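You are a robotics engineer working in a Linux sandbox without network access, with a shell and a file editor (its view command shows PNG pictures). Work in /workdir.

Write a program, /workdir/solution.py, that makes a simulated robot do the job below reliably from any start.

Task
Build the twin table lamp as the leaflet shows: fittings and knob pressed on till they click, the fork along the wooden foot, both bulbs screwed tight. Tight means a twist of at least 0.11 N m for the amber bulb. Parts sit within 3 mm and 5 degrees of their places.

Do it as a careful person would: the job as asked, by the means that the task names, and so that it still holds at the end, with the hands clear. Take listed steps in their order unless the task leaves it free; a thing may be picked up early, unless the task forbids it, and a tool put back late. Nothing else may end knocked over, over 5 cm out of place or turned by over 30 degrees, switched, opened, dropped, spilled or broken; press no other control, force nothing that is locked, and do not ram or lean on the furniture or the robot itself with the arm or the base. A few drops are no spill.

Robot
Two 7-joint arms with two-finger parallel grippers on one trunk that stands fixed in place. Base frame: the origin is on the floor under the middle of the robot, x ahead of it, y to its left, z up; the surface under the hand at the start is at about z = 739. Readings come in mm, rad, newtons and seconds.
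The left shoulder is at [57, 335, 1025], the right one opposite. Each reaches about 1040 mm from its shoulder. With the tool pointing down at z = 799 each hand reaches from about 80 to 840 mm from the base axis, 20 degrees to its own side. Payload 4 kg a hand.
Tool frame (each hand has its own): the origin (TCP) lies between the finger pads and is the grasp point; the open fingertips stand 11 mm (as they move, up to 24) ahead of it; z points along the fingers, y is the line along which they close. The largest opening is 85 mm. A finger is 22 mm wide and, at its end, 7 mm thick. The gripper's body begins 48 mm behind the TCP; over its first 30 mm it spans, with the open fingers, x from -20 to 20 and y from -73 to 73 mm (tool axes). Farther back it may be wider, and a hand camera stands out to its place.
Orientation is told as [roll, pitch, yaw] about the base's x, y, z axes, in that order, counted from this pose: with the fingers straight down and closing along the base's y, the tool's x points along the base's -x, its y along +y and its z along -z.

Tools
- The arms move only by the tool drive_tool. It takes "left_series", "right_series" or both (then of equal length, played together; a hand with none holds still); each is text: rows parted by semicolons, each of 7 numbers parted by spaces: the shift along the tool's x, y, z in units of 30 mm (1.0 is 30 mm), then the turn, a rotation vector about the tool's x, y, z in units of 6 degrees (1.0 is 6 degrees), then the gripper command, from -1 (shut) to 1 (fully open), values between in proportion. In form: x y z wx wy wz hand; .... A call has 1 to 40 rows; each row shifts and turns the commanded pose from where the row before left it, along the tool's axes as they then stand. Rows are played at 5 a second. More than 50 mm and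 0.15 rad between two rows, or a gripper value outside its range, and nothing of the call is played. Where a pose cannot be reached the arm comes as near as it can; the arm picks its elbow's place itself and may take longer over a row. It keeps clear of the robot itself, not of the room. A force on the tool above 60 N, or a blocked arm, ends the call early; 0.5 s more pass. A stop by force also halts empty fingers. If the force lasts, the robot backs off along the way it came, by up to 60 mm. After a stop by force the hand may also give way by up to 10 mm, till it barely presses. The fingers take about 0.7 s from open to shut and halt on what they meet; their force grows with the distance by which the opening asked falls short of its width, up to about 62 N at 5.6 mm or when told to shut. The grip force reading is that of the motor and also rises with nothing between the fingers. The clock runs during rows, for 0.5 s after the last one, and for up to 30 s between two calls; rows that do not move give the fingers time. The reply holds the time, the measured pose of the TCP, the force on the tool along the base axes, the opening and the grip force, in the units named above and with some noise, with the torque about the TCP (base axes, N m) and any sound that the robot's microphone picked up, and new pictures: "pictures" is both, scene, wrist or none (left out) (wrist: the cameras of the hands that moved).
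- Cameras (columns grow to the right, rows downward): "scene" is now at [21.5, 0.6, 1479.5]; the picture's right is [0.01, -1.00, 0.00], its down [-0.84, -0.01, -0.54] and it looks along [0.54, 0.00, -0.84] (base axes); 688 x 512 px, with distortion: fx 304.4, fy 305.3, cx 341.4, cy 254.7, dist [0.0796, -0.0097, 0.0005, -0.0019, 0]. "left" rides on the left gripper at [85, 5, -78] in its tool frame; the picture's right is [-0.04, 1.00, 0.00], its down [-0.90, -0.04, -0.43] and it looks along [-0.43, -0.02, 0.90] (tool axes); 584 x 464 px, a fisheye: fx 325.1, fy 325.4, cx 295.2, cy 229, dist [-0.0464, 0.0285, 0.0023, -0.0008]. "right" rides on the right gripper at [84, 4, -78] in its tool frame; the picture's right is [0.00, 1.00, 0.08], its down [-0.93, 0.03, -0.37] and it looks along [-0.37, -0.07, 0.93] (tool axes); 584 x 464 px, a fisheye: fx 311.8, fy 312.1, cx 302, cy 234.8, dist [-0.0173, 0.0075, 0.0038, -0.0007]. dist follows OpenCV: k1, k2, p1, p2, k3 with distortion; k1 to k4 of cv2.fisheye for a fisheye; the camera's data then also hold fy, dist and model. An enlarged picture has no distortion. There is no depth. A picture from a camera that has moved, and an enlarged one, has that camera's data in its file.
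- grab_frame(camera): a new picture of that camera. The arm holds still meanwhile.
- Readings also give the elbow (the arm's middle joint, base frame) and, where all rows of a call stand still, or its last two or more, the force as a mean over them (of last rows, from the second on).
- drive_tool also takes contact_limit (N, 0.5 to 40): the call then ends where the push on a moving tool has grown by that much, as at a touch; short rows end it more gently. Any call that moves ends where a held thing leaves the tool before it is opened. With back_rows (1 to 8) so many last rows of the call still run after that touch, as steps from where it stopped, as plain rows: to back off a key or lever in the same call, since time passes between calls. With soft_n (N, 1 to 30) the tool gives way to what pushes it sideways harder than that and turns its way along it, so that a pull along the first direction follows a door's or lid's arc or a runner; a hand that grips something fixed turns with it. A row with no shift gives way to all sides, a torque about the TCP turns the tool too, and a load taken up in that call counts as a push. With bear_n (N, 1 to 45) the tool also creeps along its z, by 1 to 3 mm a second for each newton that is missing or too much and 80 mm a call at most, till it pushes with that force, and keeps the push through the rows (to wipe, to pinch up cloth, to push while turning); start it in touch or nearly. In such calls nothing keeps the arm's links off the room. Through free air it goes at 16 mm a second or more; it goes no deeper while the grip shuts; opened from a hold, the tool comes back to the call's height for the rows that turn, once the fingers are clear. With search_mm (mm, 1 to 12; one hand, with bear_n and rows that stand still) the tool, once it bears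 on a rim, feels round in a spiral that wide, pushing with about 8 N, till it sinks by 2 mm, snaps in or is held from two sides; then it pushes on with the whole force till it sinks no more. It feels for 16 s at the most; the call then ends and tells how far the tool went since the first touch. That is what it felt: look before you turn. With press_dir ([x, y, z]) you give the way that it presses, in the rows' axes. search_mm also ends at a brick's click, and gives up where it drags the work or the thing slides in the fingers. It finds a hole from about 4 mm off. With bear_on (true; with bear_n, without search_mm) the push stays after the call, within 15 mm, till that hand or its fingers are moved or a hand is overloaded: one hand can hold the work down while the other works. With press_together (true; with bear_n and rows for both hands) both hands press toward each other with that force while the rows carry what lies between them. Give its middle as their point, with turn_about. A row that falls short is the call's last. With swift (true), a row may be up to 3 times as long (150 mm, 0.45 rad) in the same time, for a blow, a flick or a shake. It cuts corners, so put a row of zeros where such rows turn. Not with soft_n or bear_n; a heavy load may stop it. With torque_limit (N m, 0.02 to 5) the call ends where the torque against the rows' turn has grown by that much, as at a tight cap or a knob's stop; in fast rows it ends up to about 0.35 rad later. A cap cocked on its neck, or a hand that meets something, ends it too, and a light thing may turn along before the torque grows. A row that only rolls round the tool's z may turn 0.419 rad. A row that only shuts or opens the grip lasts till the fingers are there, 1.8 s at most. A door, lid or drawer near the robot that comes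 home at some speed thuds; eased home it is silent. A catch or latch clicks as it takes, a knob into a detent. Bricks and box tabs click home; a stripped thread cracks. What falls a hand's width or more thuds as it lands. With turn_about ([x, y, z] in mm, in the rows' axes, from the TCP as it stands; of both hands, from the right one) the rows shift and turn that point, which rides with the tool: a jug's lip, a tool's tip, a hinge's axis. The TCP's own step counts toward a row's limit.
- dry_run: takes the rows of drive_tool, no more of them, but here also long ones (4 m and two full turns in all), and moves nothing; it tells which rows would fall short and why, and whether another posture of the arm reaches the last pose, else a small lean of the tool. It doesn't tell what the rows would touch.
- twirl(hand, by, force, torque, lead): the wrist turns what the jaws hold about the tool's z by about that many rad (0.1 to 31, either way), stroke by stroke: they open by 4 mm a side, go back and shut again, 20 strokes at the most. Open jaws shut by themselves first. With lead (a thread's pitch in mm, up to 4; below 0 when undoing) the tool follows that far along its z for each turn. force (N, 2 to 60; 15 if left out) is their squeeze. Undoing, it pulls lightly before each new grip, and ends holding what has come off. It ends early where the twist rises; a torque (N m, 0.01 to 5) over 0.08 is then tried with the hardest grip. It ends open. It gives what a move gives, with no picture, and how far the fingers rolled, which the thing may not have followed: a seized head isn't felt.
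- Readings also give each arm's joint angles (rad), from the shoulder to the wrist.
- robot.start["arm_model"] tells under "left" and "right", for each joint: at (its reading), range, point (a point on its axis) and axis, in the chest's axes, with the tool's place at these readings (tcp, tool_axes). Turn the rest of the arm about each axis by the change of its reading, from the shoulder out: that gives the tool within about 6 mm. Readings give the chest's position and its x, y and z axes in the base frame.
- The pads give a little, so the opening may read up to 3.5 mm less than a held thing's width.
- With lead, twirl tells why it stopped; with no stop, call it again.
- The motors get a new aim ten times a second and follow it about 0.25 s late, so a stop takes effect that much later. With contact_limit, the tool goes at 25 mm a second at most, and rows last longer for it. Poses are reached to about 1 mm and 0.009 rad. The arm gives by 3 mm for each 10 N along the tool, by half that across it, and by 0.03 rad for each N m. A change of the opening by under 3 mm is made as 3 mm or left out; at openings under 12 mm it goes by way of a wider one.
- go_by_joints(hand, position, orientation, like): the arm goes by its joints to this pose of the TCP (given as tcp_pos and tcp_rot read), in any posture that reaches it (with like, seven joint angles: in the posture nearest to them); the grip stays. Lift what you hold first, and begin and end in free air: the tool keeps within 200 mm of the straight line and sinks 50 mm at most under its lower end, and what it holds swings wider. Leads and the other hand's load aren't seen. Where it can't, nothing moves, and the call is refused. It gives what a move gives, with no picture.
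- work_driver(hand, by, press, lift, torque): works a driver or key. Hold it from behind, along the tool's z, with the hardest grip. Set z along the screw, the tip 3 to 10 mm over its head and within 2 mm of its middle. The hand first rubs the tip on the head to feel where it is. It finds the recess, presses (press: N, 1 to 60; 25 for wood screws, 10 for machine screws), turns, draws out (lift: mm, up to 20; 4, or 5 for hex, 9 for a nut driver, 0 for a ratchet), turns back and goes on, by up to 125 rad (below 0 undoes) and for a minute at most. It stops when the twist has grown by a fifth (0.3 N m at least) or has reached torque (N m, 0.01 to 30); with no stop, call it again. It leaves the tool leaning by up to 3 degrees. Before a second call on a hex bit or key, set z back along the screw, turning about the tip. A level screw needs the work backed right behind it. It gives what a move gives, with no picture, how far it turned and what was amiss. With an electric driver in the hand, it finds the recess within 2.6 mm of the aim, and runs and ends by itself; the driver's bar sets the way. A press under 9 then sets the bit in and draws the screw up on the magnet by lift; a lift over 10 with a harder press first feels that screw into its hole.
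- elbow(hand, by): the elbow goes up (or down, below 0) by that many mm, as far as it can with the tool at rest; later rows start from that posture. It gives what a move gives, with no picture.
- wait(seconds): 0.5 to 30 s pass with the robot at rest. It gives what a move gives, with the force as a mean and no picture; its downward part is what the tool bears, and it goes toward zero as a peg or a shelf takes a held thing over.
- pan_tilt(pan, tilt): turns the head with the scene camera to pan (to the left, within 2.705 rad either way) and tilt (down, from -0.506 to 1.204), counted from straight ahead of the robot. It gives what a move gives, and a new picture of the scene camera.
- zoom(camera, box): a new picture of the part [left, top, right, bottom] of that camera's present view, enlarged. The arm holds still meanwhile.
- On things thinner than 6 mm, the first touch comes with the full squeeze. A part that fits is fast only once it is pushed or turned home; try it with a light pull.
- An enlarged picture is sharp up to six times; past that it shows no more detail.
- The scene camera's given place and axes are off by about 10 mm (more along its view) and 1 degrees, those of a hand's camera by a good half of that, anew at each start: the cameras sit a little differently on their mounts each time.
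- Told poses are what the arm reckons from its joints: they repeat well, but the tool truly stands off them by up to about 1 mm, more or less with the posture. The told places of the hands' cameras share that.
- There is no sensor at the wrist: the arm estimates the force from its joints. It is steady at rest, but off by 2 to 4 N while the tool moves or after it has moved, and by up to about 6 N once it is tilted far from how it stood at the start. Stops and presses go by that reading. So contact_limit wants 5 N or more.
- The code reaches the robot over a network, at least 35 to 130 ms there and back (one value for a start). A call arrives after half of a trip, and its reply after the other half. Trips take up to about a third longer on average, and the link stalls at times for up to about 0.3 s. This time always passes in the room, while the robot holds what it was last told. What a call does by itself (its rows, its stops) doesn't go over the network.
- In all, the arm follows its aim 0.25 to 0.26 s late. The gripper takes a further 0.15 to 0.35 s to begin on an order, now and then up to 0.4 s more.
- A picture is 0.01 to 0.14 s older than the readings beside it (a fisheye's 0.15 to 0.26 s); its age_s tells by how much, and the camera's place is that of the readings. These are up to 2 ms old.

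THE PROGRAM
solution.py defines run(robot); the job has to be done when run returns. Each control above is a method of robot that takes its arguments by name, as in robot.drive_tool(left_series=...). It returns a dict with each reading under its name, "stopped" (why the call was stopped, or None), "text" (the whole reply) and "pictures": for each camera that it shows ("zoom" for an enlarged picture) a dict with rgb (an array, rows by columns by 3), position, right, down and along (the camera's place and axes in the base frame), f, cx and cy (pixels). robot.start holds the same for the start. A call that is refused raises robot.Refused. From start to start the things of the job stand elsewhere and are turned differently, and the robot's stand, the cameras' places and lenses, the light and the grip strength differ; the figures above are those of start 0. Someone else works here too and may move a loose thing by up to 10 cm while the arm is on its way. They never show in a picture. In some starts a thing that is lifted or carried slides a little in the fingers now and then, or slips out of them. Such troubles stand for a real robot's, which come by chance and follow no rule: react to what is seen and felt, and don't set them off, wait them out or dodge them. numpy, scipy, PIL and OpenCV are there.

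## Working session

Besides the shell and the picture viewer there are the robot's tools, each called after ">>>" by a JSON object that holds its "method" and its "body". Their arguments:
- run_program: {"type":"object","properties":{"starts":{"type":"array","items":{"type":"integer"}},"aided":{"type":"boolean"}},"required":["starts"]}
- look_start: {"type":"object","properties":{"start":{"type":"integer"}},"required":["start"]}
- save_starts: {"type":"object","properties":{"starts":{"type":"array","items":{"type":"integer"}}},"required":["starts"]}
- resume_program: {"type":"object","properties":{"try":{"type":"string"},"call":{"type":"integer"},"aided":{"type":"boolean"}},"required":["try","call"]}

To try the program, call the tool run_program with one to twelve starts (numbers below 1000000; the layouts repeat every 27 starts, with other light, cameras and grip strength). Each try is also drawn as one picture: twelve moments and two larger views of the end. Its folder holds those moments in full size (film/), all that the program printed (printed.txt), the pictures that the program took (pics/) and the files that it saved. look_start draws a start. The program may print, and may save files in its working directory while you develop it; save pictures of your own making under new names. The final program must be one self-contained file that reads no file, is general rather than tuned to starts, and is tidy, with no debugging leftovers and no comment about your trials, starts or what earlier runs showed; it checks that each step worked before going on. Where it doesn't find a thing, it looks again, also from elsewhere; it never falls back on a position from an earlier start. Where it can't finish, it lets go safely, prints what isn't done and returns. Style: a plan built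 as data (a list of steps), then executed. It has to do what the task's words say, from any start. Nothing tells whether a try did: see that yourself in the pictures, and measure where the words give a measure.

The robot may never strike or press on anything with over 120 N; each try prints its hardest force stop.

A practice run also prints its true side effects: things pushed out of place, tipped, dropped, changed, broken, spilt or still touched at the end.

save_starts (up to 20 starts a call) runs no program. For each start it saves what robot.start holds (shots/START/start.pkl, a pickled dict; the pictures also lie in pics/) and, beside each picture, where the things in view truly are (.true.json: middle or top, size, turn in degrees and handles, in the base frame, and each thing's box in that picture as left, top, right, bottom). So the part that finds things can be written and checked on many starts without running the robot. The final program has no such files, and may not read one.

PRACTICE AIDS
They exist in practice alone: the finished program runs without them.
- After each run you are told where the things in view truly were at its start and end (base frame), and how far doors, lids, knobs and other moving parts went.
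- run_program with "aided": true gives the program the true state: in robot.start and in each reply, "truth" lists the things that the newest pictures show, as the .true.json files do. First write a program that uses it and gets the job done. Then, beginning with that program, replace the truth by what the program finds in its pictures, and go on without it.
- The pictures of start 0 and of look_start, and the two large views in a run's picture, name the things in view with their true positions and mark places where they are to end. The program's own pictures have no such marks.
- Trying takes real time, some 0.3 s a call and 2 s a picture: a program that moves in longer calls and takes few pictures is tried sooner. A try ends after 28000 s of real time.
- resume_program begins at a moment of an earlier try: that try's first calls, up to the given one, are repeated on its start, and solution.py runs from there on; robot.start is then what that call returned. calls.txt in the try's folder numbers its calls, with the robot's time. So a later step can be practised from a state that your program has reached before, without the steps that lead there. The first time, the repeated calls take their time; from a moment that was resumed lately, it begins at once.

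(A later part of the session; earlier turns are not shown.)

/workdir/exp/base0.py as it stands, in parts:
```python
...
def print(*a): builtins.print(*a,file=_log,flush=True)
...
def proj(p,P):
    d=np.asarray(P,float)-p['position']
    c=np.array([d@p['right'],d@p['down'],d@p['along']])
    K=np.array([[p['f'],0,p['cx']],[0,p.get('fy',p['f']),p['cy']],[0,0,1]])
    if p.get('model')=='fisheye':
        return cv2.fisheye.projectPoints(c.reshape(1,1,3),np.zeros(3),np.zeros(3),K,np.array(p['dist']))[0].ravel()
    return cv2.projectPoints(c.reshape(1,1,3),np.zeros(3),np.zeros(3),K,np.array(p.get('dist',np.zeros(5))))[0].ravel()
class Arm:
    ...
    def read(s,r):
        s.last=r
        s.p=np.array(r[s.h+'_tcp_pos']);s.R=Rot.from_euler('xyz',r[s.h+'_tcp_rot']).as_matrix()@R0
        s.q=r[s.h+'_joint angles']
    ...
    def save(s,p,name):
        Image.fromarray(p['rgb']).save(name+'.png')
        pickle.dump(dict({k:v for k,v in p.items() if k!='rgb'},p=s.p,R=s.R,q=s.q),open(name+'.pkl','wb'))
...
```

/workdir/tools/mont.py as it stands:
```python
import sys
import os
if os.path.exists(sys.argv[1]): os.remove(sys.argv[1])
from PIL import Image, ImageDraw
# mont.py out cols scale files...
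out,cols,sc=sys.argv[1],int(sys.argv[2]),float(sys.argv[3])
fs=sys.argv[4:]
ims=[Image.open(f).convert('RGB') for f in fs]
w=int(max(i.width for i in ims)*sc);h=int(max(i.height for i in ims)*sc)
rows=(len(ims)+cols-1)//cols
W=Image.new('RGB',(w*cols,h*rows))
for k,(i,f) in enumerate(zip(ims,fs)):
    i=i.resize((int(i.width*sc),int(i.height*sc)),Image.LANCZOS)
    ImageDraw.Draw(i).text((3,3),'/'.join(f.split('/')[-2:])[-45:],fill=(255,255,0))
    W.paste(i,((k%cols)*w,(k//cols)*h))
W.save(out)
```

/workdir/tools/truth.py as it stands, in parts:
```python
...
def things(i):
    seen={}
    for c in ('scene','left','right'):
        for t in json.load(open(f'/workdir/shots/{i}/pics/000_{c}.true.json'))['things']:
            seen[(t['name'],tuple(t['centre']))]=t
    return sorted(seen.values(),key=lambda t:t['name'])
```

>>> {"method": "run_program", "body": {"starts": [4], "aided": true}}

```text
start 4: the program ran to its end; ended at 127 s after 49 calls; force stops 0; side effects: none; picture: runs/008_start4/film.png
truly, at the start (base frame, mm): wooden lamp foot middle [489.0, -75.0, 771.0], turned -179.0 degrees; drilled pipe shade middle [488.0, 148.0, 777.0], turned 102.0 degrees; drilled pipe shade middle [724.0, 201.0, 777.0], turned 35.0 degrees; black dimmer knob middle [699.0, -366.0, 751.0], turned 22.0 degrees; white stem pipe middle [569.0, 69.0, 782.0], turned -71.0 degrees; grey pipe fork middle [740.0, -33.0, 796.0], turned -101.0 degrees; red end cap middle [646.0, -144.0, 752.0], turned -77.0 degrees; black lamp holder middle [426.0, -325.0, 766.0], turned -156.0 degrees; amber bulb middle [655.0, 2.0, 757.0], turned 148.0 degrees; black lamp holder middle [607.0, -344.0, 767.0], turned -119.0 degrees; amber bulb middle [747.0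, -161.0, 757.0], turned 62.0 degrees; blue gland nut middle [529.0, 265.0, 767.0], turned -106.0 degrees; opal bulb middle [632.0, 237.0, 775.0], turned -106.0 degrees; white cable gland middle [579.0, 252.0, 763.0], turned -106.0 degrees; drilled parts block middle [579.0, 252.0, 754.0], turned -106.0 degrees; four-hole block middle [621.0, -248.0, 752.0], turned -87.0 degrees
truly, at the end (base frame, mm): wooden lamp foot middle [489.0, -75.0, 771.0], turned -179.0 degrees; drilled pipe shade middle [488.0, 148.0, 777.0], turned 102.0 degrees; drilled pipe shade middle [724.0, 201.0, 777.0], turned 35.0 degrees; black dimmer knob middle [699.0, -366.0, 751.0], turned 22.0 degrees; white stem pipe middle [569.0, 69.0, 782.0], turned -71.0 degrees; grey pipe fork middle [740.0, -33.0, 796.0], turned -101.0 degrees; red end cap middle [646.0, -144.0, 752.0], turned -77.0 degrees; black lamp holder middle [426.0, -325.0, 766.0], turned -156.0 degrees; amber bulb middle [655.0, 2.0, 757.0], turned 148.0 degrees; black lamp holder middle [607.0, -344.0, 767.0], turned -119.0 degrees; amber bulb middle [747.0, -161.0, 757.0], turned 62.0 degrees; blue gland nut middle [529.0, 265.0, 767.0], turned -106.0 degrees; white cable gland middle [579.0, 252.0, 763.0], turned -106.0 degrees; drilled parts block middle [579.0, 252.0, 754.0], turned -106.0 degrees; opal bulb middle [632.0, 237.0, 775.0], turned -106.0 degrees; peg block middle [740.0, -33.0, 762.0], turned -101.0 degrees
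```

```bash
cd /workdir; d=$(ls -d runs/*|tail -1); grep -v ' go ' $d/log.txt | grep -v ^zoom| sort -u | grep -v -E 'bulb|shade|gland|holder'| cut -c1-200; cd $d; python3 ../../tools/mont.py /tmp/m.png 6 0.5 hand?.png own[03].png fork?.png pipe?.png shade?.png foot?.png
```

```text
{'name': 'black dimmer knob', 'centre': [699.0, -366.0, 751.0], 'size': [28.0, 28.0, 18.0], 'yaw': 22.0, 'tilt': 0, 'foot_top_z': [742.0, 761.0]}
{'name': 'drilled parts block', 'centre': [579.0, 252.0, 754.0], 'size': [40.0, 150.0, 24.0], 'yaw': -106.0, 'tilt': 0, 'foot_top_z': [742.0, 766.0]}
{'name': 'four-hole block', 'centre': [621.0, -248.0, 752.0], 'size': [120.0, 140.0, 20.0], 'yaw': -87.0, 'tilt': 180, 'foot_top_z': [742.0, 762.0]}
{'name': 'grey pipe fork', 'centre': [740.0, -33.0, 796.0], 'size': [151.0, 28.0, 68.0], 'yaw': -101.0, 'tilt': 0, 'foot_top_z': [762.0, 830.0]}
{'name': 'peg block', 'centre': [740.0, -33.0, 762.0], 'size': [70.0, 70.0, 40.0], 'yaw': -101.0, 'tilt': 0, 'foot_top_z': [742.0, 782.0]}
{'name': 'red end cap', 'centre': [646.0, -144.0, 752.0], 'size': [27.0, 27.0, 20.0], 'yaw': -77.0, 'tilt': 0, 'foot_top_z': [742.0, 763.0]}
{'name': 'table lamp leaflet', 'centre': [907.0, -62.0, 881.0], 'size': [439.0, 201.0, 278.0], 'yaw': -88.0, 'tilt': 0, 'foot_top_z': [742.0, 1020.0]}
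{'name': 'white stem pipe', 'centre': [569.0, 69.0, 782.0], 'size': [20.0, 19.0, 80.0], 'yaw': -71.0, 'tilt': 0, 'foot_top_z': [742.0, 822.0]}
{'name': 'wooden lamp foot', 'centre': [489.0, -75.0, 771.0], 'size': [180.0, 110.0, 57.0], 'yaw': -179.0, 'tilt': 0, 'foot_top_z': [742.0, 799.0]}
```

View /tmp/m.png

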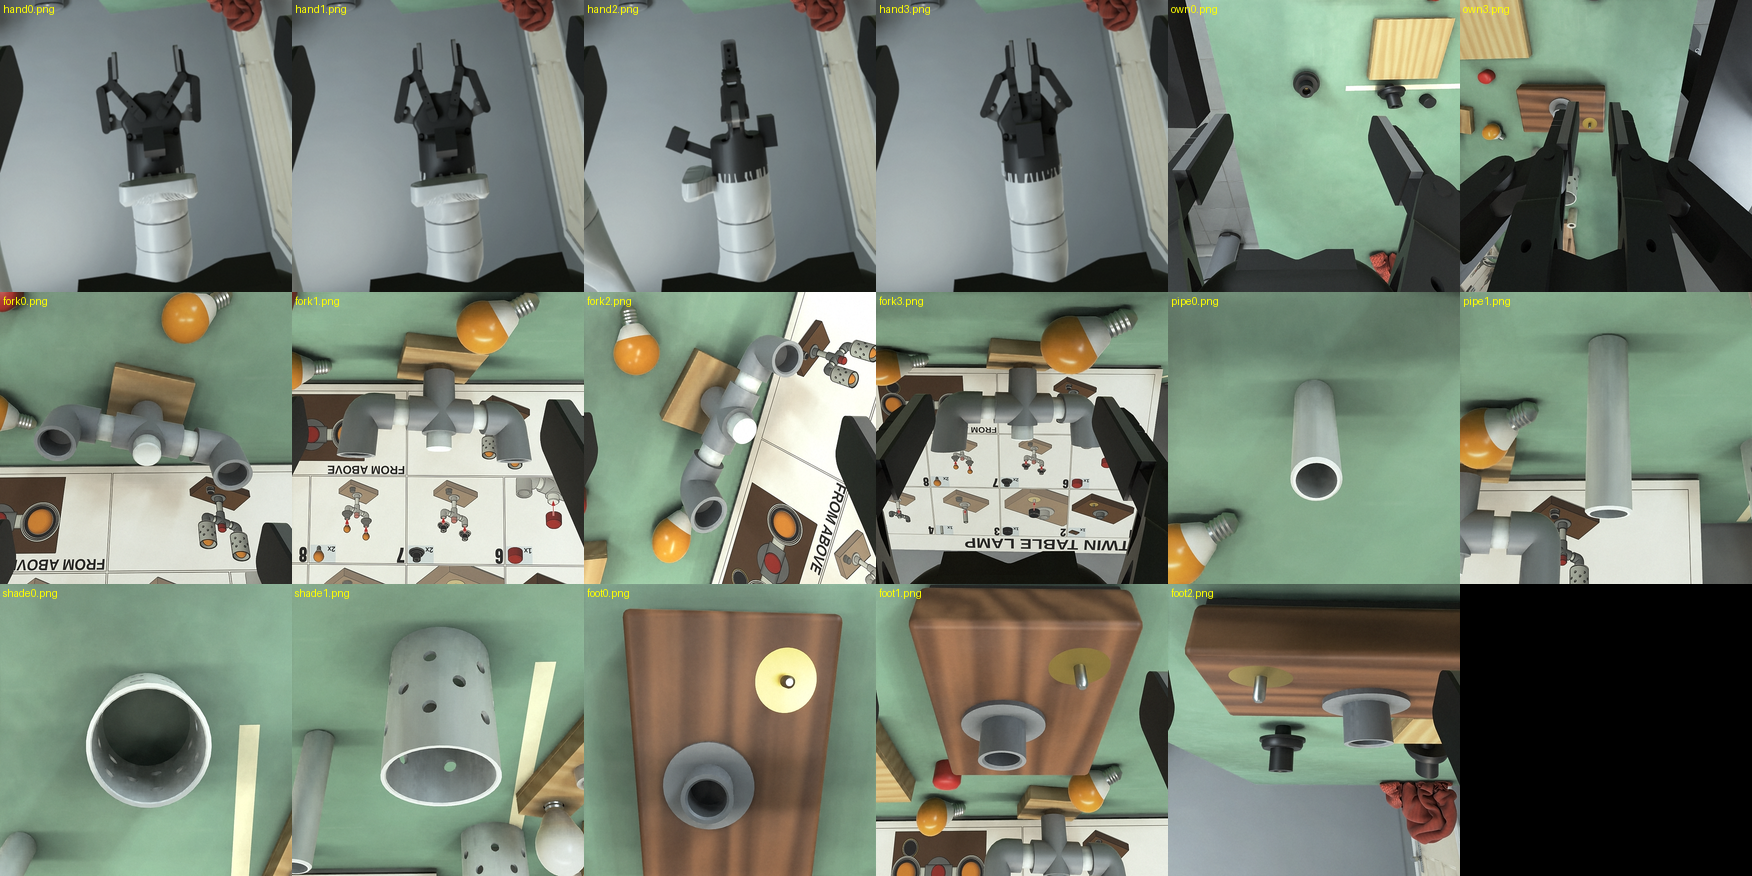

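```bash
cd /workdir; cat > src/00_head.py <<'E'
"""Builds the twin table lamp: knob, stem, fork, cap, two holders, two bulbs, two shades.

Lengths are in mm, angles in rad, forces in N. Poses are 4 x 4 matrices in the base frame.
"""
import itertools
import re
from dataclasses import dataclass, field
from functools import cached_property, lru_cache

import cv2
import numpy as np
from scipy import ndimage
from scipy.optimize import least_squares
from scipy.spatial import ConvexHull
from scipy.spatial.transform import Rotation

E
cat > src/10_geometry.py <<'E'
# ---------------------------------------------------------------- geometry

X, Y, Z = np.eye(3)


def unit(v):
    v = np.asarray(v, float)
    return v / np.maximum(np.linalg.norm(v, axis=-1, keepdims=True), 1e-9)


def length(v):
    return np.linalg.norm(v, axis=-1)


def angle(a, b):
    return float(np.arccos(np.clip(unit(a) @ unit(b), -1, 1)))


def wrap(a, period=2 * np.pi):
    return (a + period / 2) % period - period / 2


def heading(v):
    return float(np.arctan2(v[1], v[0]))


def shift(v):
    pose = np.eye(4)
    pose[:3, 3] = v
    return pose


def turn(vector, about=(0, 0, 0)):
    """The motion that turns by a rotation vector about a point."""
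    pose = np.eye(4)
    pose[:3, :3] = cv2.Rodrigues(np.asarray(vector, float))[0]
    pose[:3, 3] = about - pose[:3, :3] @ about
    return pose


def swing(a, b):
    """The rotation vector of the shortest turn that takes direction a to direction b."""
    axis = np.cross(a, b)
    if length(axis) < 1e-9:
        axis = np.cross(a, X if abs(a[0]) < 0.9 else Y)
    return unit(axis) * angle(a, b)


def rotation_vector(pose):
    return Rotation.from_matrix(pose[:3, :3]).as_rotvec()


def frame(x, y, z, origin):
    pose = np.eye(4)
    pose[:3] = np.column_stack([x, y, z, origin])
    return pose


def inverse(pose):
    back = np.eye(4)
    back[:3, :3] = pose[:3, :3].T
    back[:3, 3] = -pose[:3, 3] @ pose[:3, :3]
    return back


def apply(pose, points):
    return np.asarray(points) @ pose[:3, :3].T + pose[:3, 3]


def grid(*axes):
    return np.stack(np.meshgrid(*axes, indexing="ij"), -1).reshape(-1, len(axes))


def spaced(low, high, gap):
    """Evenly spread values from low to high, ends included, at most gap apart."""
    return np.linspace(low, high, int(np.ceil(abs(high - low) / gap)) + 1)


def between(span, gap):
    """Fractions that mark the middles of the pieces of a span, each at most gap long."""
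    count = max(1, int(np.ceil(span / gap)))
    return (np.arange(count) + 0.5) / count


def ring(turns):
    return np.stack([np.cos(turns), np.sin(turns), np.zeros_like(turns)], -1)


E
cat > src/20_solids.py <<'E'
# ---------------------------------------------------------------- solids

class Lathe:
    """A solid of revolution. Its profile lists (radius, height) corners counter-clockwise.

    Rims name the corners that show as a line; `open_ends` the sides that only close the profile.
    """
    CELL, MARGIN = 0.25, 12

    def __init__(self, colour, profile, rims=(), at=np.eye(4)):
        self.colour, self.at, self.back = colour, at, inverse(at)
        self.corners = np.array(profile, float)
        self.sides = np.roll(self.corners, -1, 0) - self.corners
        self.normals = unit(self.sides[:, ::-1] * [1, -1])
        self.rims = list(rims)

    def scaled(self, k):
        return Lathe(self.colour, self.corners * k, self.rims, shift(self.at[:3, 3] * (k - 1)) @ self.at)

    @cached_property
    def table(self):
        """Signed distances to the profile over a (radius, height) raster, and that raster's origin."""
        low = np.array([0, self.corners[:, 1].min() - self.MARGIN])
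        axes = [np.arange(a, b, self.CELL) for a, b in zip(low, self.corners.max(0) + self.MARGIN)]
        cells = grid(*axes) + 1e-4
        nearest, inside = np.full(len(cells), np.inf), np.zeros(len(cells), bool)
        for corner, side in zip(self.corners, self.sides):
            off = cells - corner
            if corner[0] > 0 or side[0] > 0:
                nearest = np.minimum(nearest, length(off - np.clip(off @ side / (side @ side), 0, 1)[:, None] * side))
            if side[1]:
                part = off[:, 1] / side[1]
                inside ^= (part >= 0) & (part < 1) & (off[:, 0] < part * side[0])
        return np.where(inside, -nearest, nearest).reshape(len(axes[0]), -1), low

    def distance(self, points):
        table, low = self.table
        across = np.hypot(points[..., 0], points[..., 1]) / self.CELL
        along = (points[..., 2] - low[1]) / self.CELL
        i, j = np.minimum(across, table.shape[0] - 1), np.clip(along, 0, table.shape[1] - 1)
        return table[(i + 0.5).astype(int), (j + 0.5).astype(int)] + np.hypot(across - i, along - j) * self.CELL

    @lru_cache(maxsize=None)
    def along_sides(self, gap):
        rows = [[*(corner + t * side), *normal]
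                for corner, side, normal in zip(self.corners, self.sides, self.normals)
                if corner[0] > 0 or side[0] > 0 for t in between(length(side), gap)]
        return np.array(rows).T

    def outline(self, eye, gap):
        """Points and tangents of the rims and of the contour as seen from eye."""
        r, z, out, up = self.along_sides(gap)
        cosine = (out * r + up * (z - eye[2])) / (out * np.hypot(*eye[:2]) + 1e-9)
        r, z, out, up, cosine = (v[abs(cosine) < 1][:, None] for v in (r, z, out, up, cosine))
        points, tangents = [], []
        for sign in (-1, 1):
            radial = ring(heading(eye) + sign * np.arccos(cosine[:, 0]))
            points.append(radial * r + Z * z)
            tangents.append(Z * out - radial * up)
        for radius, height in self.corners[self.rims]:
            turns = 2 * np.pi * between(2 * np.pi * radius, gap)
            points.append(ring(turns) * radius + Z * height)
            tangents.append(ring(turns + np.pi / 2))
        return np.vstack(points), np.vstack(tangents)

    def skin(self, gap):
        """Points and normals all over the surface."""
        points, normals = [], []
        edges = np.hstack([self.corners, unit(self.normals + np.roll(self.normals, 1, 0))])[self.rims]
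        for r, z, out, up in [*self.along_sides(gap).T, *edges]:
            radial = ring(2 * np.pi * between(2 * np.pi * r, gap))
            points.append(radial * r + Z * z)
            normals.append(radial * out + Z * up)
        return np.vstack(points), np.vstack(normals)


class Box:
    """A box about its middle, with rounded edges."""

    def __init__(self, colour, size, at, rounding=0.0):
        self.colour, self.at, self.back = colour, at, inverse(at)
        self.half, self.rounding = np.array(size) / 2, rounding

    def scaled(self, k):
        return Box(self.colour, self.half * 2 * k, shift(self.at[:3, 3] * (k - 1)) @ self.at, self.rounding * k)

    def distance(self, points):
        beyond = np.abs(points) - (self.half - self.rounding)
        return length(np.maximum(beyond, 0)) + np.minimum(beyond.max(-1), 0) - self.rounding

    def outline(self, eye, gap):
        core = self.half - self.rounding
        points, tangents = [np.empty((0, 3))], [np.empty((0, 3))]
        for axis, a, b in itertools.product(range(3), (-1, 1), (-1, 1)):
            along, signs = np.eye(3)[axis], np.roll([0, a, b], axis)
            normal = unit(np.cross(along, signs * core - eye))
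            normal = normal * np.sign(normal @ signs)
            if (normal * signs).min() > -1e-6:
                steps = (2 * between(2 * core[axis], gap) - 1) * core[axis]
                points.append(signs * core + self.rounding * normal + steps[:, None] * along)
                tangents.append(np.tile(along, (len(steps), 1)))
        return np.vstack(points), np.vstack(tangents)

    def skin(self, gap):
        points = grid(*(spaced(-h, h, gap) for h in self.half))
        faces = np.sign(points) * (np.abs(points) > self.half - 1e-6)
        return points[faces.any(1)], unit(faces[faces.any(1)])


class Shape:
    """A rigid thing made of lathes and boxes."""

    def __init__(self, *solids):
        self.solids = solids

    def scaled(self, k):
        return Shape(*(solid.scaled(k) for solid in self.solids))

    def distance(self, points):
        return np.min([solid.distance(apply(solid.back, points)) for solid in self.solids], 0)

    def outline(self, eye, gap):
        lines = [(solid.at, *solid.outline(apply(solid.back, eye), gap)) for solid in self.solids]
        return (np.vstack([apply(at, points) for at, points, _ in lines]),
                np.vstack([tangents @ at[:3, :3].T for at, _, tangents in lines]))

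    @lru_cache(maxsize=None)
    def skin(self, gap):
        """Points, normals and colours of the outer surface."""
        skins = [(solid, *solid.skin(gap)) for solid in self.solids]
        points = np.vstack([apply(solid.at, p) for solid, p, _ in skins])
        normals = np.vstack([n @ solid.at[:3, :3].T for solid, _, n in skins])
        colours = np.concatenate([[solid.colour] * len(p) for solid, p, _ in skins])
        outside = self.distance(points + 0.6 * normals) > 0
        return points[outside], normals[outside], colours[outside]

    @cached_property
    def middle(self):
        points = self.skin(3)[0]
        return (points.min(0) + points.max(0)) / 2

    @cached_property
    def radius(self):
        return float(length(self.skin(3)[0] - self.middle).max())

    def hides(self, points, eye):
        """Which of the points the shape hides from eye."""
        way, far = unit(eye - points), length(eye - points)
        ahead = ((self.middle - points) * way).sum(1)
        chord = np.sqrt(np.maximum((self.radius + 1) ** 2 - length(self.middle - points) ** 2 + ahead ** 2, 0))
        gone, end = np.maximum(ahead - chord, 0), np.minimum(ahead + chord, far)
        hidden = np.zeros(len(points), bool)
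        live = np.flatnonzero(gone < end)
        while len(live):
            steps = gone[live, None] + np.arange(6)
            clear = self.distance(points[live, None] + way[live, None] * steps[..., None])
            hidden[live] = clear.min(1) < -0.3
            gone[live] = steps[:, -1] + np.maximum(clear[:, -1], 1)
            live = live[~hidden[live] & (gone[live] < end[live])]
        return hidden


def rod(colour, radius, low, high, at=np.eye(4), rims=(1, 2)):
    return Lathe(colour, [(0, low), (radius, low), (radius, high), (0, high)], rims, at)


def tube(colour, bore, radius, low, high, at=np.eye(4), rims=(0, 1, 2, 3)):
    return Lathe(colour, [(bore, low), (radius, low), (radius, high), (bore, high)], rims, at)


E
cat > src/30_view.py <<'E'
# ---------------------------------------------------------------- pictures

class Lens:
    """One of the robot's cameras, with the correction that takes its told pose to its true one."""

    def __init__(self):
        self.fix = np.eye(4)


def told_pose(picture):
    pose = frame(picture["right"], picture["down"], picture["along"], picture["position"])
    pose[:3, :3] = Rotation.from_matrix(pose[:3, :3]).as_matrix()
    return pose


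def sample(image, pixels):
    """The image's values at an array of pixel positions; zero outside it."""
    flat = pixels.reshape(-1, 2).astype(np.float32)
    padded = np.resize(flat, (len(flat) // 1000 + 1, 1000, 2))
    values = cv2.remap(image, padded, None, cv2.INTER_LINEAR)
    return values.reshape(-1, *image.shape[2:])[:len(flat)].reshape(pixels.shape[:-1] + image.shape[2:])


class View:
    """An enlarged picture. Screens are the (shape, pose) pairs of the robot that may stand before things."""

    def __init__(self, picture, lens, screens=()):
        self.rgb = np.ascontiguousarray(picture["rgb"], np.uint8)
        self.told, self.lens, self.screens = told_pose(picture), lens, list(screens)
        self.f, self.centre = picture["f"], np.array([picture["cx"], picture["cy"]])
        self.size = np.array(self.rgb.shape[1::-1])
        self.fields = {}

    @property
    def pose(self):
        return self.told @ self.lens.fix

    @property
    def eye(self):
        return self.pose[:3, 3]

    def project(self, points):
        local = apply(inverse(self.pose), points)
        return local[..., :2] / np.maximum(local[..., 2:], 1e-3) * self.f + self.centre

    def shows(self, points):
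        pixels = self.project(points)
        return ((pixels > 2) & (pixels < self.size - 3)).all(-1)

    def grain(self, point):
        """The size of a pixel at that point."""
        return max(apply(inverse(self.pose), point)[2], 1) / self.f

    def on_level(self, pixels, height):
        """Where the rays through the pixels meet a level plane."""
        flat = (np.asarray(pixels, float) - self.centre) / self.f
        rays = np.concatenate([flat, np.ones_like(flat[..., :1])], -1) @ self.pose[:3, :3].T
        return self.eye + rays * (height - self.eye[2]) / np.minimum(rays[..., 2:], -1e-3)

    @cached_property
    def tone(self):
        """The picture on a scale on which steps count about alike in dark and bright places."""
        return cv2.GaussianBlur(np.log(self.rgb.astype(np.float32) + 30), (0, 0), 0.8)

    def edge_field(self, blur):
        """Thin edges as vectors of twice their normal's angle, spread by blur pixels."""
        blur = max(1.0, round(2 * blur) / 2)
        if 0 not in self.fields:
            gx, gy = (cv2.Sobel(self.tone, cv2.CV_32F, *order) / 8 for order in ((1, 0), (0, 1)))
            double = np.dstack([(gx * gx - gy * gy).sum(2), 2 * (gx * gy).sum(2)])
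            strength = np.sqrt(length(double))
            half = np.arctan2(double[..., 1], double[..., 0]) / 2
            normal, pixels = np.dstack([np.cos(half), np.sin(half)]), np.dstack(np.indices(half.shape)[::-1])
            crest = (strength >= sample(strength, pixels + normal)) & (strength >= sample(strength, pixels - normal))
            self.fields[0] = (unit(double) * (crest * edge_weight(strength))[..., None]).astype(np.float32)
        if blur not in self.fields:
            self.fields[blur] = cv2.GaussianBlur(self.fields[0], (0, 0), blur) * np.float32(2.5 * blur)
        return self.fields[blur]


def edge_weight(strength):
    return strength ** 2 / (strength ** 2 + 0.04 ** 2)


E
cat > src/40_fit.py <<'E'
# ---------------------------------------------------------------- fitting shapes to pictures

def in_sight(points, view, screens):
    """Which of the points lie in the picture with none of the (shape, pose) screens before them."""
    seen = view.shows(points)
    for shape, pose in [*screens, *view.screens]:
        back = inverse(pose)
        seen[seen] = ~shape.hides(apply(back, points[seen]), apply(back, view.eye))
    return seen


def seen_outline(shape, pose, view, screens=()):
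    """The visible outline: points, tangents, and directions across the line of sight."""
    points, tangents = shape.outline(apply(inverse(pose), view.eye), 1.5 if shape.radius < 30 else 2.5)
    points, tangents = apply(pose, points), tangents @ pose[:3, :3].T
    across = np.cross(tangents, unit(points - view.eye))
    seen = in_sight(points, view, [(shape, pose), *screens]) & (length(across) > 0.25)
    return points[seen], tangents[seen], unit(across[seen])


def best_shift(shape, pose, views, shifts, slack, screens=()):
    """The pose, among the shifted ones, whose outline lies best on edges, and its score."""
    total, count = np.zeros(len(shifts)), 20
    for view in views:
        points, tangents, _ = seen_outline(shape, pose, view, screens)
        if len(points):
            a, b = unit(view.project(points + 0.1 * tangents) - view.project(points)).T
            edges = sample(view.edge_field(slack / view.grain(points.mean(0))), view.project(points + shifts[:, None]))
            total += np.minimum((edges * np.column_stack([b * b - a * a, -2 * a * b])).sum(2), 1).sum(1)
            count += len(points)
    best = int(np.argmax(total))
    return shift(shifts[best]) @ pose, total[best] / count


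def match_edges(shape, pose, view, reach, screens=()):
    """For each outline point: the direction across it, how far that way an edge lies, and its weight."""
    points, tangents, across = seen_outline(shape, pose, view, screens)
    if not len(points):
        return points, across, np.zeros(0), np.zeros(0)
    grain = view.grain(points.mean(0))
    reach = max(reach, 1.5 * grain)
    steps = np.arange(-int(2 * reach / grain) - 2, int(2 * reach / grain) + 3) * grain / 2
    lines = points[:, None] + across[:, None] * steps[:, None]
    sideways = np.cross(unit(points - view.eye), across)[:, None] * grain
    tone = np.mean([sample(view.tone, view.project(lines + k * sideways)) for k in (-2, 0, 2)], 0)
    slope = length(tone[:, 2:] - tone[:, :-2])
    before, here, after = slope[:, :-2], slope[:, 1:-1], slope[:, 2:]
    weight = edge_weight(here) * (here >= before) * (here > after)
    pick = np.arange(len(points)), np.argmax(weight * here ** 0.3 * np.exp(-(steps[2:-2] / reach) ** 2), 1)
    bend = np.maximum(2 * here - before - after, 1e-6)[pick]
    offset = steps[2:-2][pick[1]] + np.clip((after - before)[pick] / (2 * bend), -1, 1) * grain / 2
    return points, across, offset, weight[pick]


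def refine(shape, pose, views, freedom, screens=(), reaches=(2.0, 1.2, 0.8, 0.5)):
    """Fits the pose to edges; returns it with the share of the outline that edges bear out.

    Each row of freedom is a motion (shift, rotation vector) of the size by which the pose may be off.
    """
    moved, support = np.zeros(len(freedom)), 0.0
    for reach in reaches:
        points, across, offset, weight = map(np.concatenate, zip(*(
            match_edges(shape, pose, view, reach, screens) for view in views)))
        if len(points) < 12:
            return pose, 0.0
        middle = apply(pose, shape.middle)
        slopes = np.hstack([across, np.cross(points - middle, across)]) @ freedom.T
        step = np.zeros(len(freedom))
        for tolerance in reach * np.array([1, 0.6, 0.4, 0.3]):
            trust = weight / (1 + ((offset - slopes @ step) / tolerance) ** 2) ** 2
            step = np.linalg.solve((slopes.T * trust) @ slopes + np.eye(len(step)), (slopes.T * trust) @ offset - moved)
        moved += step
        motion = step @ freedom
        pose = shift(motion[:3]) @ turn(motion[3:], middle) @ pose
        support = float(np.mean(weight * (np.abs(offset - slopes @ step) < max(reach, 0.5))))
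    return pose, support


def freedom(*sizes, axes=np.eye(4)):
    """Motions along and about three axes, of the given six sizes."""
    return np.diag(sizes) @ np.kron(np.eye(2), axes[:3, :3].T)


E
cat > src/25_parts.py <<'E'
FOOT = Shape(
    Box("brown", (180, 110, 30), shift([0, 0, 17]), 3),
    rod("grey", 26, 32, 35, shift([0, 12, 0])),
    tube("grey", 10.3, 13.5, 35, 57, shift([0, 12, 0]), rims=(2, 3)),
    rod("brass", 16, 32, 32.5, shift([58, -28, 0]), rims=(2,)),
    rod("steel", 3, 32, 46, shift([58, -28, 0]), rims=()))
E
cat > tools/dev.py <<'E'
import glob,pickle,sys,os,time
import numpy as np
from PIL import Image
np.set_printoptions(precision=2,suppress=True,linewidth=200)
for f in sorted(glob.glob('/workdir/src/*.py')): exec(compile(open(f).read(),f,'exec'))
def load(path,lens,screens=()):
    d=pickle.load(open(path+'.pkl','rb')); d['rgb']=np.array(Image.open(path+'.png').convert('RGB'))
    v=View(d,lens,screens); v.d=d; v.name=path.split('/')[-1]; return v
def overlay(v,items,k=1,crop=None):
    im=cv2.resize(v.rgb,None,fx=k,fy=k,interpolation=cv2.INTER_CUBIC)
    for i,(s,T) in enumerate(items):
        p=seen_outline(s,T,v,items[:i]+items[i+1:])[0]
        for u in (v.project(p)+.5)*k-.5: cv2.circle(im,(int(u[0]*16),int(u[1]*16)),14,(255,0,255),-1,cv2.LINE_AA,4)
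    return im
def mont(ims,cols,size=None,out='/tmp/m.png'):
    if size: ims=[cv2.resize(i,None,fx=size/max(i.shape[:2]),fy=size/max(i.shape[:2]),interpolation=cv2.INTER_AREA) for i in ims]
    h=max(i.shape[0] for i in ims);w=max(i.shape[1] for i in ims)
    W=np.zeros((h*((len(ims)+cols-1)//cols),w*cols,3),np.uint8)
    for k,i in enumerate(ims): W[k//cols*h:k//cols*h+i.shape[0],k%cols*w:k%cols*w+i.shape[1]]=i
    Image.fromarray(W).save(out)
def rect(v,o,ax,ay,xr,yr,k,step=5):
    xs=np.arange(xr[0],xr[1],1/k);ys=np.arange(yr[1],yr[0],-1/k)
    P=o+xs[None,:,None]*np.array(ax)+ys[:,None,None]*np.array(ay)
    im=sample(v.rgb,v.project(P)).copy(); im=(255*(im/255.)**.6).astype(np.uint8); g=im.copy()
    for x in range(int(np.ceil(xr[0]/step))*step,int(xr[1]),step):
        u=int(round((x-xr[0])*k));cv2.line(g,(u,0),(u,9999),(0,0,255),1)
        if x%(2*step)==0: [cv2.putText(q,str(x),(u-8,12),0,.4,(255,0,0),1) for q in (im,g)]
    for y in range(int(np.ceil(yr[0]/step))*step,int(yr[1]),step):
        u=int(round((yr[1]-y)*k));cv2.line(g,(0,u),(9999,u),(0,0,255),1)
        if y%(2*step)==0: [cv2.putText(q,str(y),(0,u+4),0,.4,(255,0,0),1) for q in (im,g)]
    return cv2.addWeighted(im,.7,g,.3,0)
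if os.path.exists('/tmp/m.png'): os.remove('/tmp/m.png')
E
cat > exp/cal1.py <<'E'
exec(open('/workdir/tools/dev.py').read())
lens=Lens()
V=[load(f[:-4],lens) for f in sorted(glob.glob('runs/007_start4/c0*.pkl')+glob.glob('runs/008_start4/foot?.pkl'))]
T0=shift([489,-75,742])@turn([0,0,np.radians(-179)])
obs=[];ims=[]
for v in V:
    sh=grid(np.arange(-14,15,2),np.arange(-14,15,2),[-8,0,8])@v.pose[:3,:3].T
    T,s=best_shift(FOOT,T0,[v],sh,2)
    T,s2=refine(FOOT,T,[v],freedom(9,9,9,.03,.03,.03),reaches=(3,2,1.5,1))
    p,a,o,w=match_edges(FOOT,T,v,1.5)
    k=w>.5
    Xl=apply(inverse(T),p[k]); q=p[k]+a[k]*o[k,None]; ray=unit(q-v.eye); n=unit(a[k]-ray*(a[k]*ray).sum(1)[:,None])@v.pose[:3,:3]
    obs.append((Xl,n)); print(v.name,round(s,2),round(s2,2),T[:3,3],k.sum())
names=['fx','fy','plate r','plate top','plate bot','sock R','sock r','sock top','dx','dy','disk r','disk z','shaft r','boxtop','boxbot','hx','hy']
def deform(P,d):
    P=P.copy();Q=P.copy()
    rf=length(P[:,:2]-[0,12]);rd=length(P[:,:2]-[58,-28]);uf=unit(P[:,:2]-[0,12]);ud=unit(P[:,:2]-[58,-28])
    f=rf<27;Q[f,:2]+=d[0:2]
    m=f&(rf>25);Q[m,:2]+=uf[m]*d[2];Q[m&(P[:,2]>34.9),2]+=d[3];Q[m&(P[:,2]<32.1),2]+=d[4]
    m=(rf>13)&(rf<14);Q[m,:2]+=uf[m]*d[5];m=rf<11;Q[m,:2]+=uf[m]*d[6];Q[P[:,2]>56.9,2]+=d[7]
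    g=rd<17;Q[g,:2]+=d[8:10];m=g&(rd>15);Q[m,:2]+=ud[m]*d[10];Q[m,2]+=d[11];m=rd<4;Q[m,:2]+=ud[m]*d[12]
    b=~f&~g;Q[b&(P[:,2]>29),2]+=d[13];Q[b&(P[:,2]<5),2]+=d[14]
    m=b&(abs(P[:,0])>87);Q[m,0]+=np.sign(P[m,0])*d[15];m=b&(abs(P[:,1])>52);Q[m,1]+=np.sign(P[m,1])*d[16]
    return Q
def res(x,split=False):
    fix=shift(x[:3])@turn(x[3:6]/100);T=shift(x[6:9])@T0@turn([0,0,x[9]/100]);d=x[10:27];pv=x[27:].reshape(-1,6)
    r=[(apply(inverse(shift(e[:3])@v.told@fix@turn(e[3:]/500))@T,deform(P,d))*n).sum(1) for v,(P,n),e in zip(V,obs,pv)]
    return r if split else np.concatenate(r+[d*.01,[d[7]*10],pv.ravel()*.3])
s=least_squares(res,np.zeros(27+6*len(V)));s=least_squares(res,s.x,loss='cauchy',f_scale=.15)
x=s.x;print('fix',x[:6],'foot',x[6:10]);print({n:round(float(a),2) for n,a in zip(names,x[10:27])});print(x[27:].reshape(-1,6));print([round(float(np.median(abs(r))),3) for r in res(x,True)])
np.save('exp/fix4.npy',shift(x[:3])@turn(x[3:6]/100))
E
time python3 exp/cal1.py
```

```text
c00 0.94 0.89 [486.02 -74.1  742.76] 485
c01 0.93 0.9 [486.06 -74.74 742.24] 479
c02 0.88 0.84 [487.23 -74.73 741.24] 462
c03 0.93 0.97 [486.   -74.74 743.57] 471
c04 0.94 0.97 [489.42 -72.   744.23] 471
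c05 0.91 0.86 [489.68 -72.34 741.99] 455
c06 0.92 0.93 [492.24 -75.12 742.7 ] 463
c07 0.93 0.97 [492.38 -75.07 741.57] 452
foot0 0.93 0.94 [486.33 -74.6  742.4 ] 386
foot1 0.83 0.9 [487.17 -73.84 742.87] 420
foot2 0.74 0.83 [489.54 -72.41 742.16] 341
fix [ -0.15   0.36 227.65   0.14   0.16   0.42] foot [ 0.67  0.32 -1.59 -0.97]
{'fx': -0.01, 'fy': -11.41, 'plate r': -24.75, 'plate top': 1.32, 'plate bot': 4.22, 'sock R': -12.85, 'sock r': -9.8, 'sock top': -19.67, 'dx': -55.24, 'dy': 26.68, 'disk r': -15.24, 'disk z': 3.73, 'shaft r': -2.86, 'boxtop': 5.67, 'boxbot': 31.53, 'hx': -85.43, 'hy': -52.12}
[[ -41.3    96.74  -31.32    0.34    0.33    0.77]
 [ -35.    -98.08  -33.25    1.34   -1.68   -0.08]
 [  -0.15   -0.08   -0.85   -0.37   -0.24    0.46]
 [   1.28    1.59    0.87    0.11    0.14   -0.21]
 [  -0.26    0.11   -0.31   -0.63   -1.7     0.  ]
 [   0.03   -0.69    0.05   -3.13   -3.07   -1.44]
 [   0.15    1.23    0.2    -3.62    0.52   -0.2 ]
 [  13.45   -1.6  -161.93   -0.19   -0.07   -0.03]
 [ -19.8    -2.04   19.99    1.59   -0.06   -0.02]
 [  51.65    0.39   79.97    0.14    0.13    0.34]
 [  29.03   -0.09   84.22    0.02   -4.52   -3.38]]
[0.026, 0.039, 0.019, 0.013, 0.026, 0.047, 0.029, 0.039, 0.021, 0.019, 0.022]
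real	0m19.361s
user	0m29.519s
sys	0m0.304s
```

```bash
cd /workdir; sed -i 's/r=\[(apply(inverse(shift(e\[:3\])@v.told@fix@turn(e\[3:\]\/500))@T,deform(P,d))\*n).sum(1)/r=[220*(unit(apply(inverse(shift(e[:3])@v.told@fix@turn(e[3:]\/1000))@T,deform(P,d)))*n).sum(1)/; s/\[d\[7\]\*10\]/[d[7]*1]/' exp/cal1.py; export OMP_NUM_THREADS=1; time python3 exp/cal1.py | tail -15
```

```text
foot2 0.74 0.83 [489.54 -72.41 742.16] 341
fix [-0.83  2.7   1.41  0.15  0.14  0.17] foot [-0.54  0.05 -0.3  -0.73]
{'fx': 0.05, 'fy': -0.03, 'plate r': -0.04, 'plate top': 1.94, 'plate bot': 1.99, 'sock R': 0.24, 'sock r': -0.19, 'sock top': 0.01, 'dx': -0.05, 'dy': 0.02, 'disk r': -0.05, 'disk z': 1.7, 'shaft r': -0.02, 'boxtop': 1.57, 'boxbot': 1.55, 'hx': -0.35, 'hy': -0.36}
[[-0.16  0.18 -0.01  0.31 -1.83  0.08]
 [ 0.12 -0.39  0.49 -0.02  0.13  0.36]
 [-0.36  0.09  0.09 -0.87  0.05  0.2 ]
 [ 0.1   0.1   0.06 -0.07  0.24 -0.18]
 [ 0.05  0.16 -0.22 -3.37 -2.19  0.03]
 [-0.02 -0.05 -0.12 -2.09 -2.87 -1.7 ]
 [ 0.12  0.   -0.61 -6.7   0.29 -0.13]
 [-0.09  0.13 -0.04 -4.35 -0.13  0.12]
 [ 0.12  0.11  0.28  1.73 -0.3  -0.19]
 [-0.14 -0.58 -0.37  0.54  0.19  0.04]
 [ 0.16 -0.23  0.29 -0.02 -2.95 -2.89]]
[0.063, 0.053, 0.04, 0.039, 0.042, 0.044, 0.051, 0.025, 0.03, 0.037, 0.056]
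real	0m8.256s
user	0m8.025s
sys	0m0.261s
```

```bash
cd /workdir; cat > exp/m1.py <<'E'
exec(open('/workdir/tools/dev.py').read())
lens=Lens();lens.fix=np.load('exp/fix4.npy')
a='runs/007_start4/';b='runs/008_start4/'
def side(f,o,ax,xr,yr,k,step=5):
    v=load(f,lens);o=np.array(o,float);return rect(v,o,unit(np.cross(o-v.eye,ax)),ax,xr,yr,k,step)
ims=[side(a+'holder2',[426,-325,742],Z,(-32,32),(-6,58),9,2),side(a+'knob1',[699,-366,742],Z,(-16,16),(-6,26),18,2),side(a+'cap1',[646,-144,742],Z,(-16,16),(-6,26),18,2)]
v=load(a+'bulb0',lens);g=v.on_level([246,324],760);t=v.on_level([425,236],747.5);ax=unit(g-t);print(ax)
ims.append(side(a+'bulb0',g-40*ax,ax,(-32,32),(-3,61),9,2))
y=np.radians(-101);ax=ring(np.array(y))
ims.append(rect(load(b+'fork3',lens),np.array([740,-33,762.]),ax,Z,(-10,82),(-15,77),6.2))
ims.append(rect(load(b+'fork1',lens),np.array([740,-33,762.]),ax,Z,(-10,82),(-15,77),6.2))
mont(ims,3)
E
python3 exp/m1.py
```

```text
[ 0.39 -0.87  0.32]
```

View /tmp/m.png

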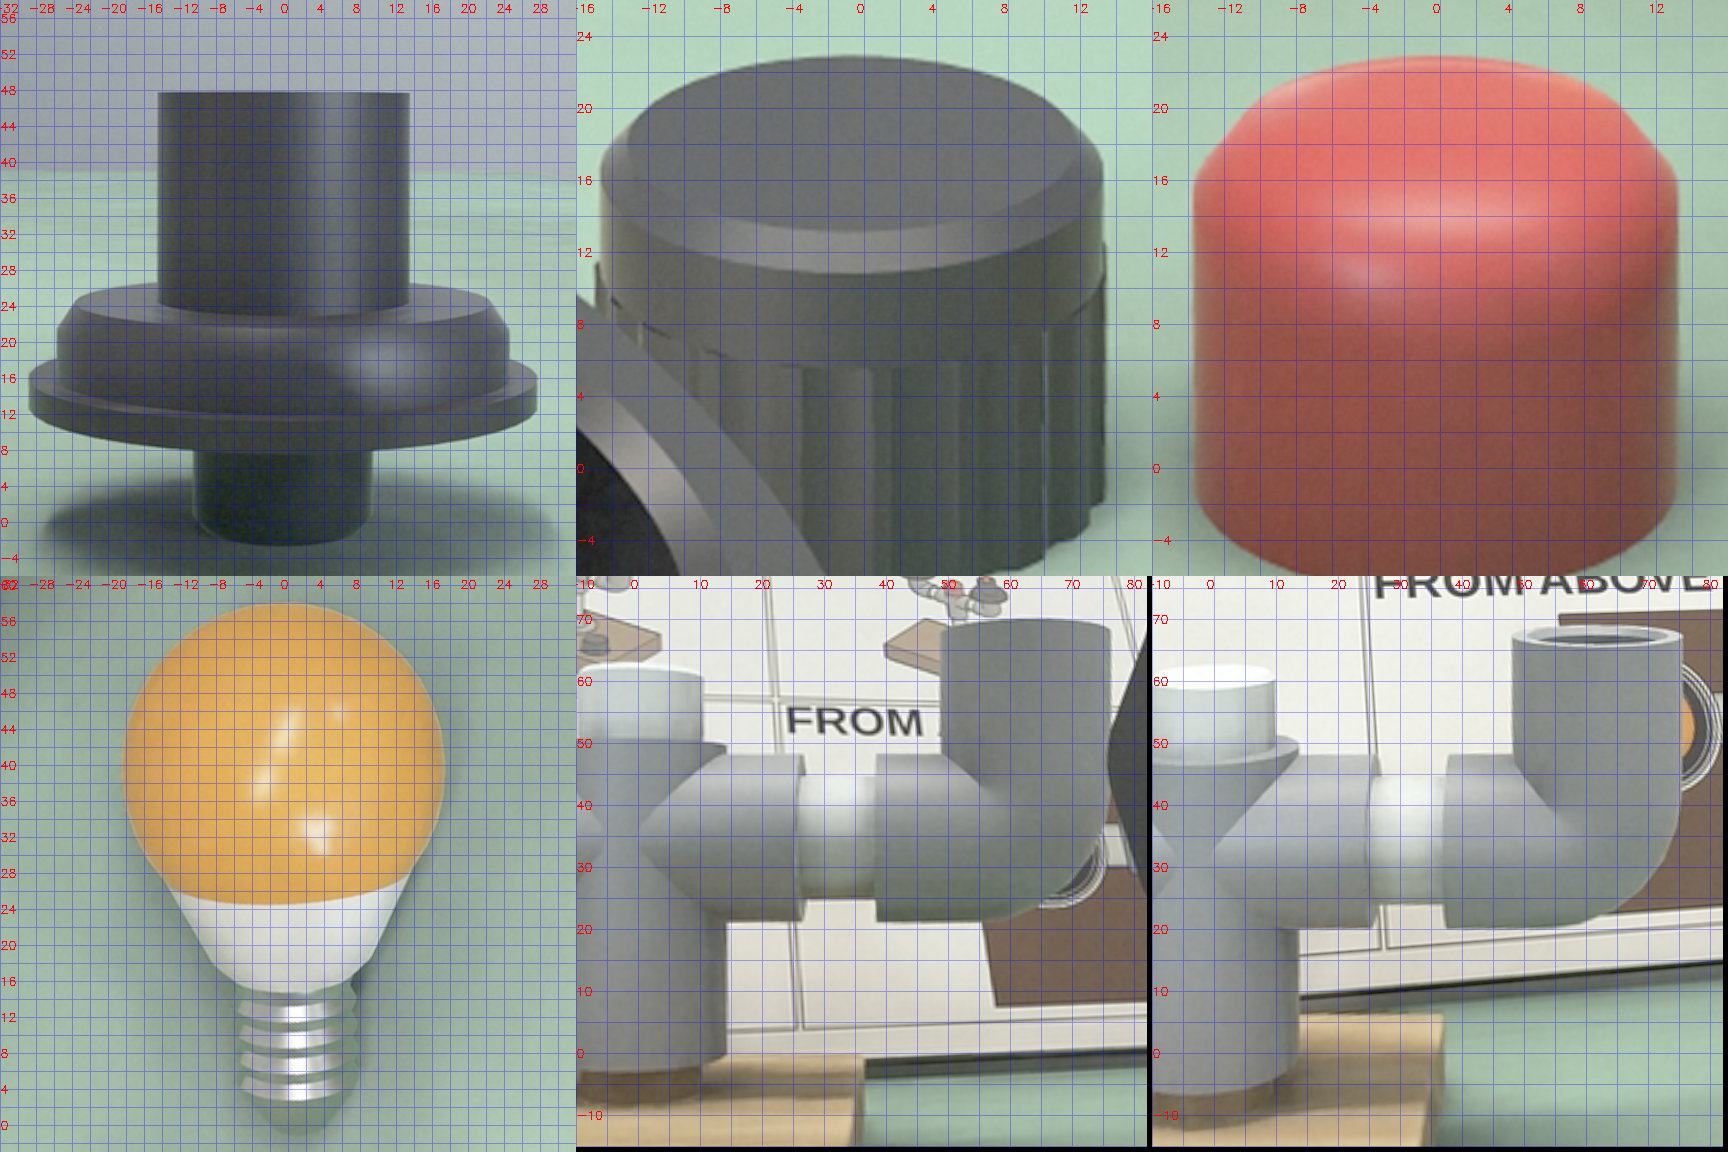

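```bash
cd /workdir; cat > src/25_parts.py <<'E'
# ---------------------------------------------------------------- the kit, at its drawn size

def arc(radius, height, first, last, count):
    return [(max(radius * np.cos(a), 0).round(6), height + radius * np.sin(a))
            for a in np.radians(np.linspace(first, last, count))]


def fork_arm(side):
    outward = shift([0, 0, 34.5]) @ turn(Y * side * np.pi / 2)
    bend = [shift([side * (48 + 14 * np.sin(a)), 0, 48.5 - 14 * np.cos(a)]) @ turn(Y * side * (np.pi / 2 - a))
            for a in np.radians([15, 45, 75])]
    return [rod("grey", 13.6, 0, 26, outward, rims=(2,)),
            rod("white", 10, 24, 40, outward, rims=()),
            rod("grey", 13.6, 38, 48, outward, rims=(1,)),
            *(rod("grey", 13.3, -6.5, 6.5, at, rims=()) for at in bend),
            Lathe("grey", [(0, 48), (13.7, 48), (13.7, 68), (11.2, 68), (10.2, 67), (10.2, 54), (0, 54)], (2, 4),
                  shift([side * 62, 0, 0]))]


SHAPES = {
    "foot": Shape(
        Box("brown", (179.4, 109.4, 30), shift([0, 0, 18.6]), 3),
        rod("grey", 26, 34, 37, shift([0, 12, 0])),
        tube("grey", 10.15, 13.75, 37, 57, shift([0, 12, 0]), rims=(2, 3)),
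        rod("metal", 16, 33, 34.2, shift([58, -28, 0]), rims=(2,)),
        rod("metal", 3, 33, 47, shift([58, -28, 0]), rims=())),
    "knob": Shape(Lathe("black", [(0, 13), (3.2, 13), (3.2, 0), (14, 0), (14, 17), (12.5, 18.5), (0, 18.5)], (3, 4))),
    "stem": Shape(tube("white", 7.7, 9.9, 0, 80)),
    "fork": Shape(
        Lathe("grey", [(0, 20), (10.2, 20), (10.2, 0), (13.75, 0), (13.75, 49), (0, 49)], (2, 3, 4)),
        rod("white", 10, 49, 61), *fork_arm(1), *fork_arm(-1)),
    "cap": Shape(Lathe("red", [(0, 12), (10.2, 12), (10.2, 0), (13.5, 0), (13.5, 16.5), (10.5, 19.6), (0, 20.5)], (3, 4, 5))),
    "holder": Shape(Lathe("black", [(0, 0), (9, 0), (10, 1), (10, 13), (28, 13), (28, 16), (25, 16), (25, 21), (23, 25),
                                    (14, 25), (14, 48), (8.4, 48), (7.3, 47), (7.3, 32), (0, 32)],
                          (2, 4, 5, 7, 8, 10, 11))),
    "bulb": Shape(
        Lathe("metal", [(0, 0), (3, 0), (6.6, 4), (6.6, 16), (0, 16)]),
        Lathe("white", [(0, 16), (7, 16), (9, 18), (13.5, 27), (0, 27)], (1, 3)),
        Lathe("amber", [(0, 27), (13.5, 27), *arc(18, 40, -30, 90, 33)])),
    "shade": Shape(tube("white", 25.5, 28, 0, 70)),
}


E
cat > src/50_hand.py <<'E'
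# ---------------------------------------------------------------- the hand's shape

WIDEST = 85.0


def fingertip(gap):
    """How far the fingertips stand ahead of the TCP: each finger swings on a 57.5 mm link."""
    return np.sqrt(57.5 ** 2 - (gap / 2 - 5.7) ** 2) - 33.2


def link(side, start, end, width, thickness):
    """A bar of the finger linkage between two (y, z) points of the tool frame."""
    start, end = (np.array([0, side * y, z]) for y, z in (start, end))
    return Box("black", (width, thickness, length(end - start) + thickness),
               shift((start + end) / 2) @ turn(swing(Z, end - start)), thickness / 2.01)


@lru_cache(maxsize=None)
def finger_shape(gap):
    y, z = gap / 2, fingertip(gap)
    crank = np.arcsin(36.8 / 57.5) - np.arcsin((y - 5.7) / 57.5) - 0.117
    knuckle = (30.6 + 31.7 * np.cos(crank), -83.5 + 31.7 * np.sin(crank))
    return Shape(*(solid for side in (-1, 1) for solid in (
        Box("black", (22, 7.5, 38), shift([0, side * (y + 3.75), z - 19])),
        link(side, (y + 7.5, z - 44), (y + 25.5, z - 51), 20, 12),
        link(side, (y + 7.5, z - 44.5), (13.2, -77.5), 39, 12),
        link(side, (y + 25.5, z - 51), knuckle, 27, 12),
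        link(side, (30.6, -83.5), knuckle, 22, 14))))


PALM = Shape(
    Box("black", (36, 75, 30), shift([0, 0, -79]), 5),
    rod("black", 40, -145, -88),
    Box("black", (34, 34, 34), shift([91, 0, -92]) @ turn(Y * -0.44), 3),
    Box("black", (55, 20, 26), shift([60, 0, -110]), 3),
    Box("black", (30, 34, 48), shift([-50, 0, -92]), 3),
    Box("white", (55, 100, 40), shift([62, 0, -158]), 5),
    rod("white", 44, -340, -145))


E
cat > exp/m2.py <<'E'
exec(open('/workdir/tools/dev.py').read())
lens=Lens();lens.fix=np.load('exp/fix4.npy')
b='runs/008_start4/';ims=[]
for j in (0,3,2):
    p,R,g=pickle.load(open(b+f'handpose{j}.pkl','rb'));T=frame(*R.T,p);v=load(b+f'hand{j}',Lens())
    F=finger_shape(g)
    T,s=best_shift(F,T,[v],grid(np.arange(-14,15,1),np.arange(-14,15,1),[0])@v.pose[:3,:3].T,1);print(g,s)
    v.rgb=overlay(v,[(F,T),(PALM,T)])
    ims.append(rect(v,T[:3,3],R[:,0] if j==2 else R[:,1],-R[:,2],(-100,120),(-30,190),2.6,10))
for j in (0,1,3):
    p,R,g=pickle.load(open(b+f'handpose{j}.pkl','rb'));T=frame(*R.T,p);v=load(b+f'own{j}',lens)
    v.rgb=(255*(v.rgb/255.)**.6).astype(np.uint8)
    ims.append(overlay(v,[(finger_shape(g),T)]))
mont(ims,3)
E
python3 exp/m2.py
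```

```text
85.3 0.5540579045816223
20.3 0.5462335856341523
45.2 0.3561150045023425
```

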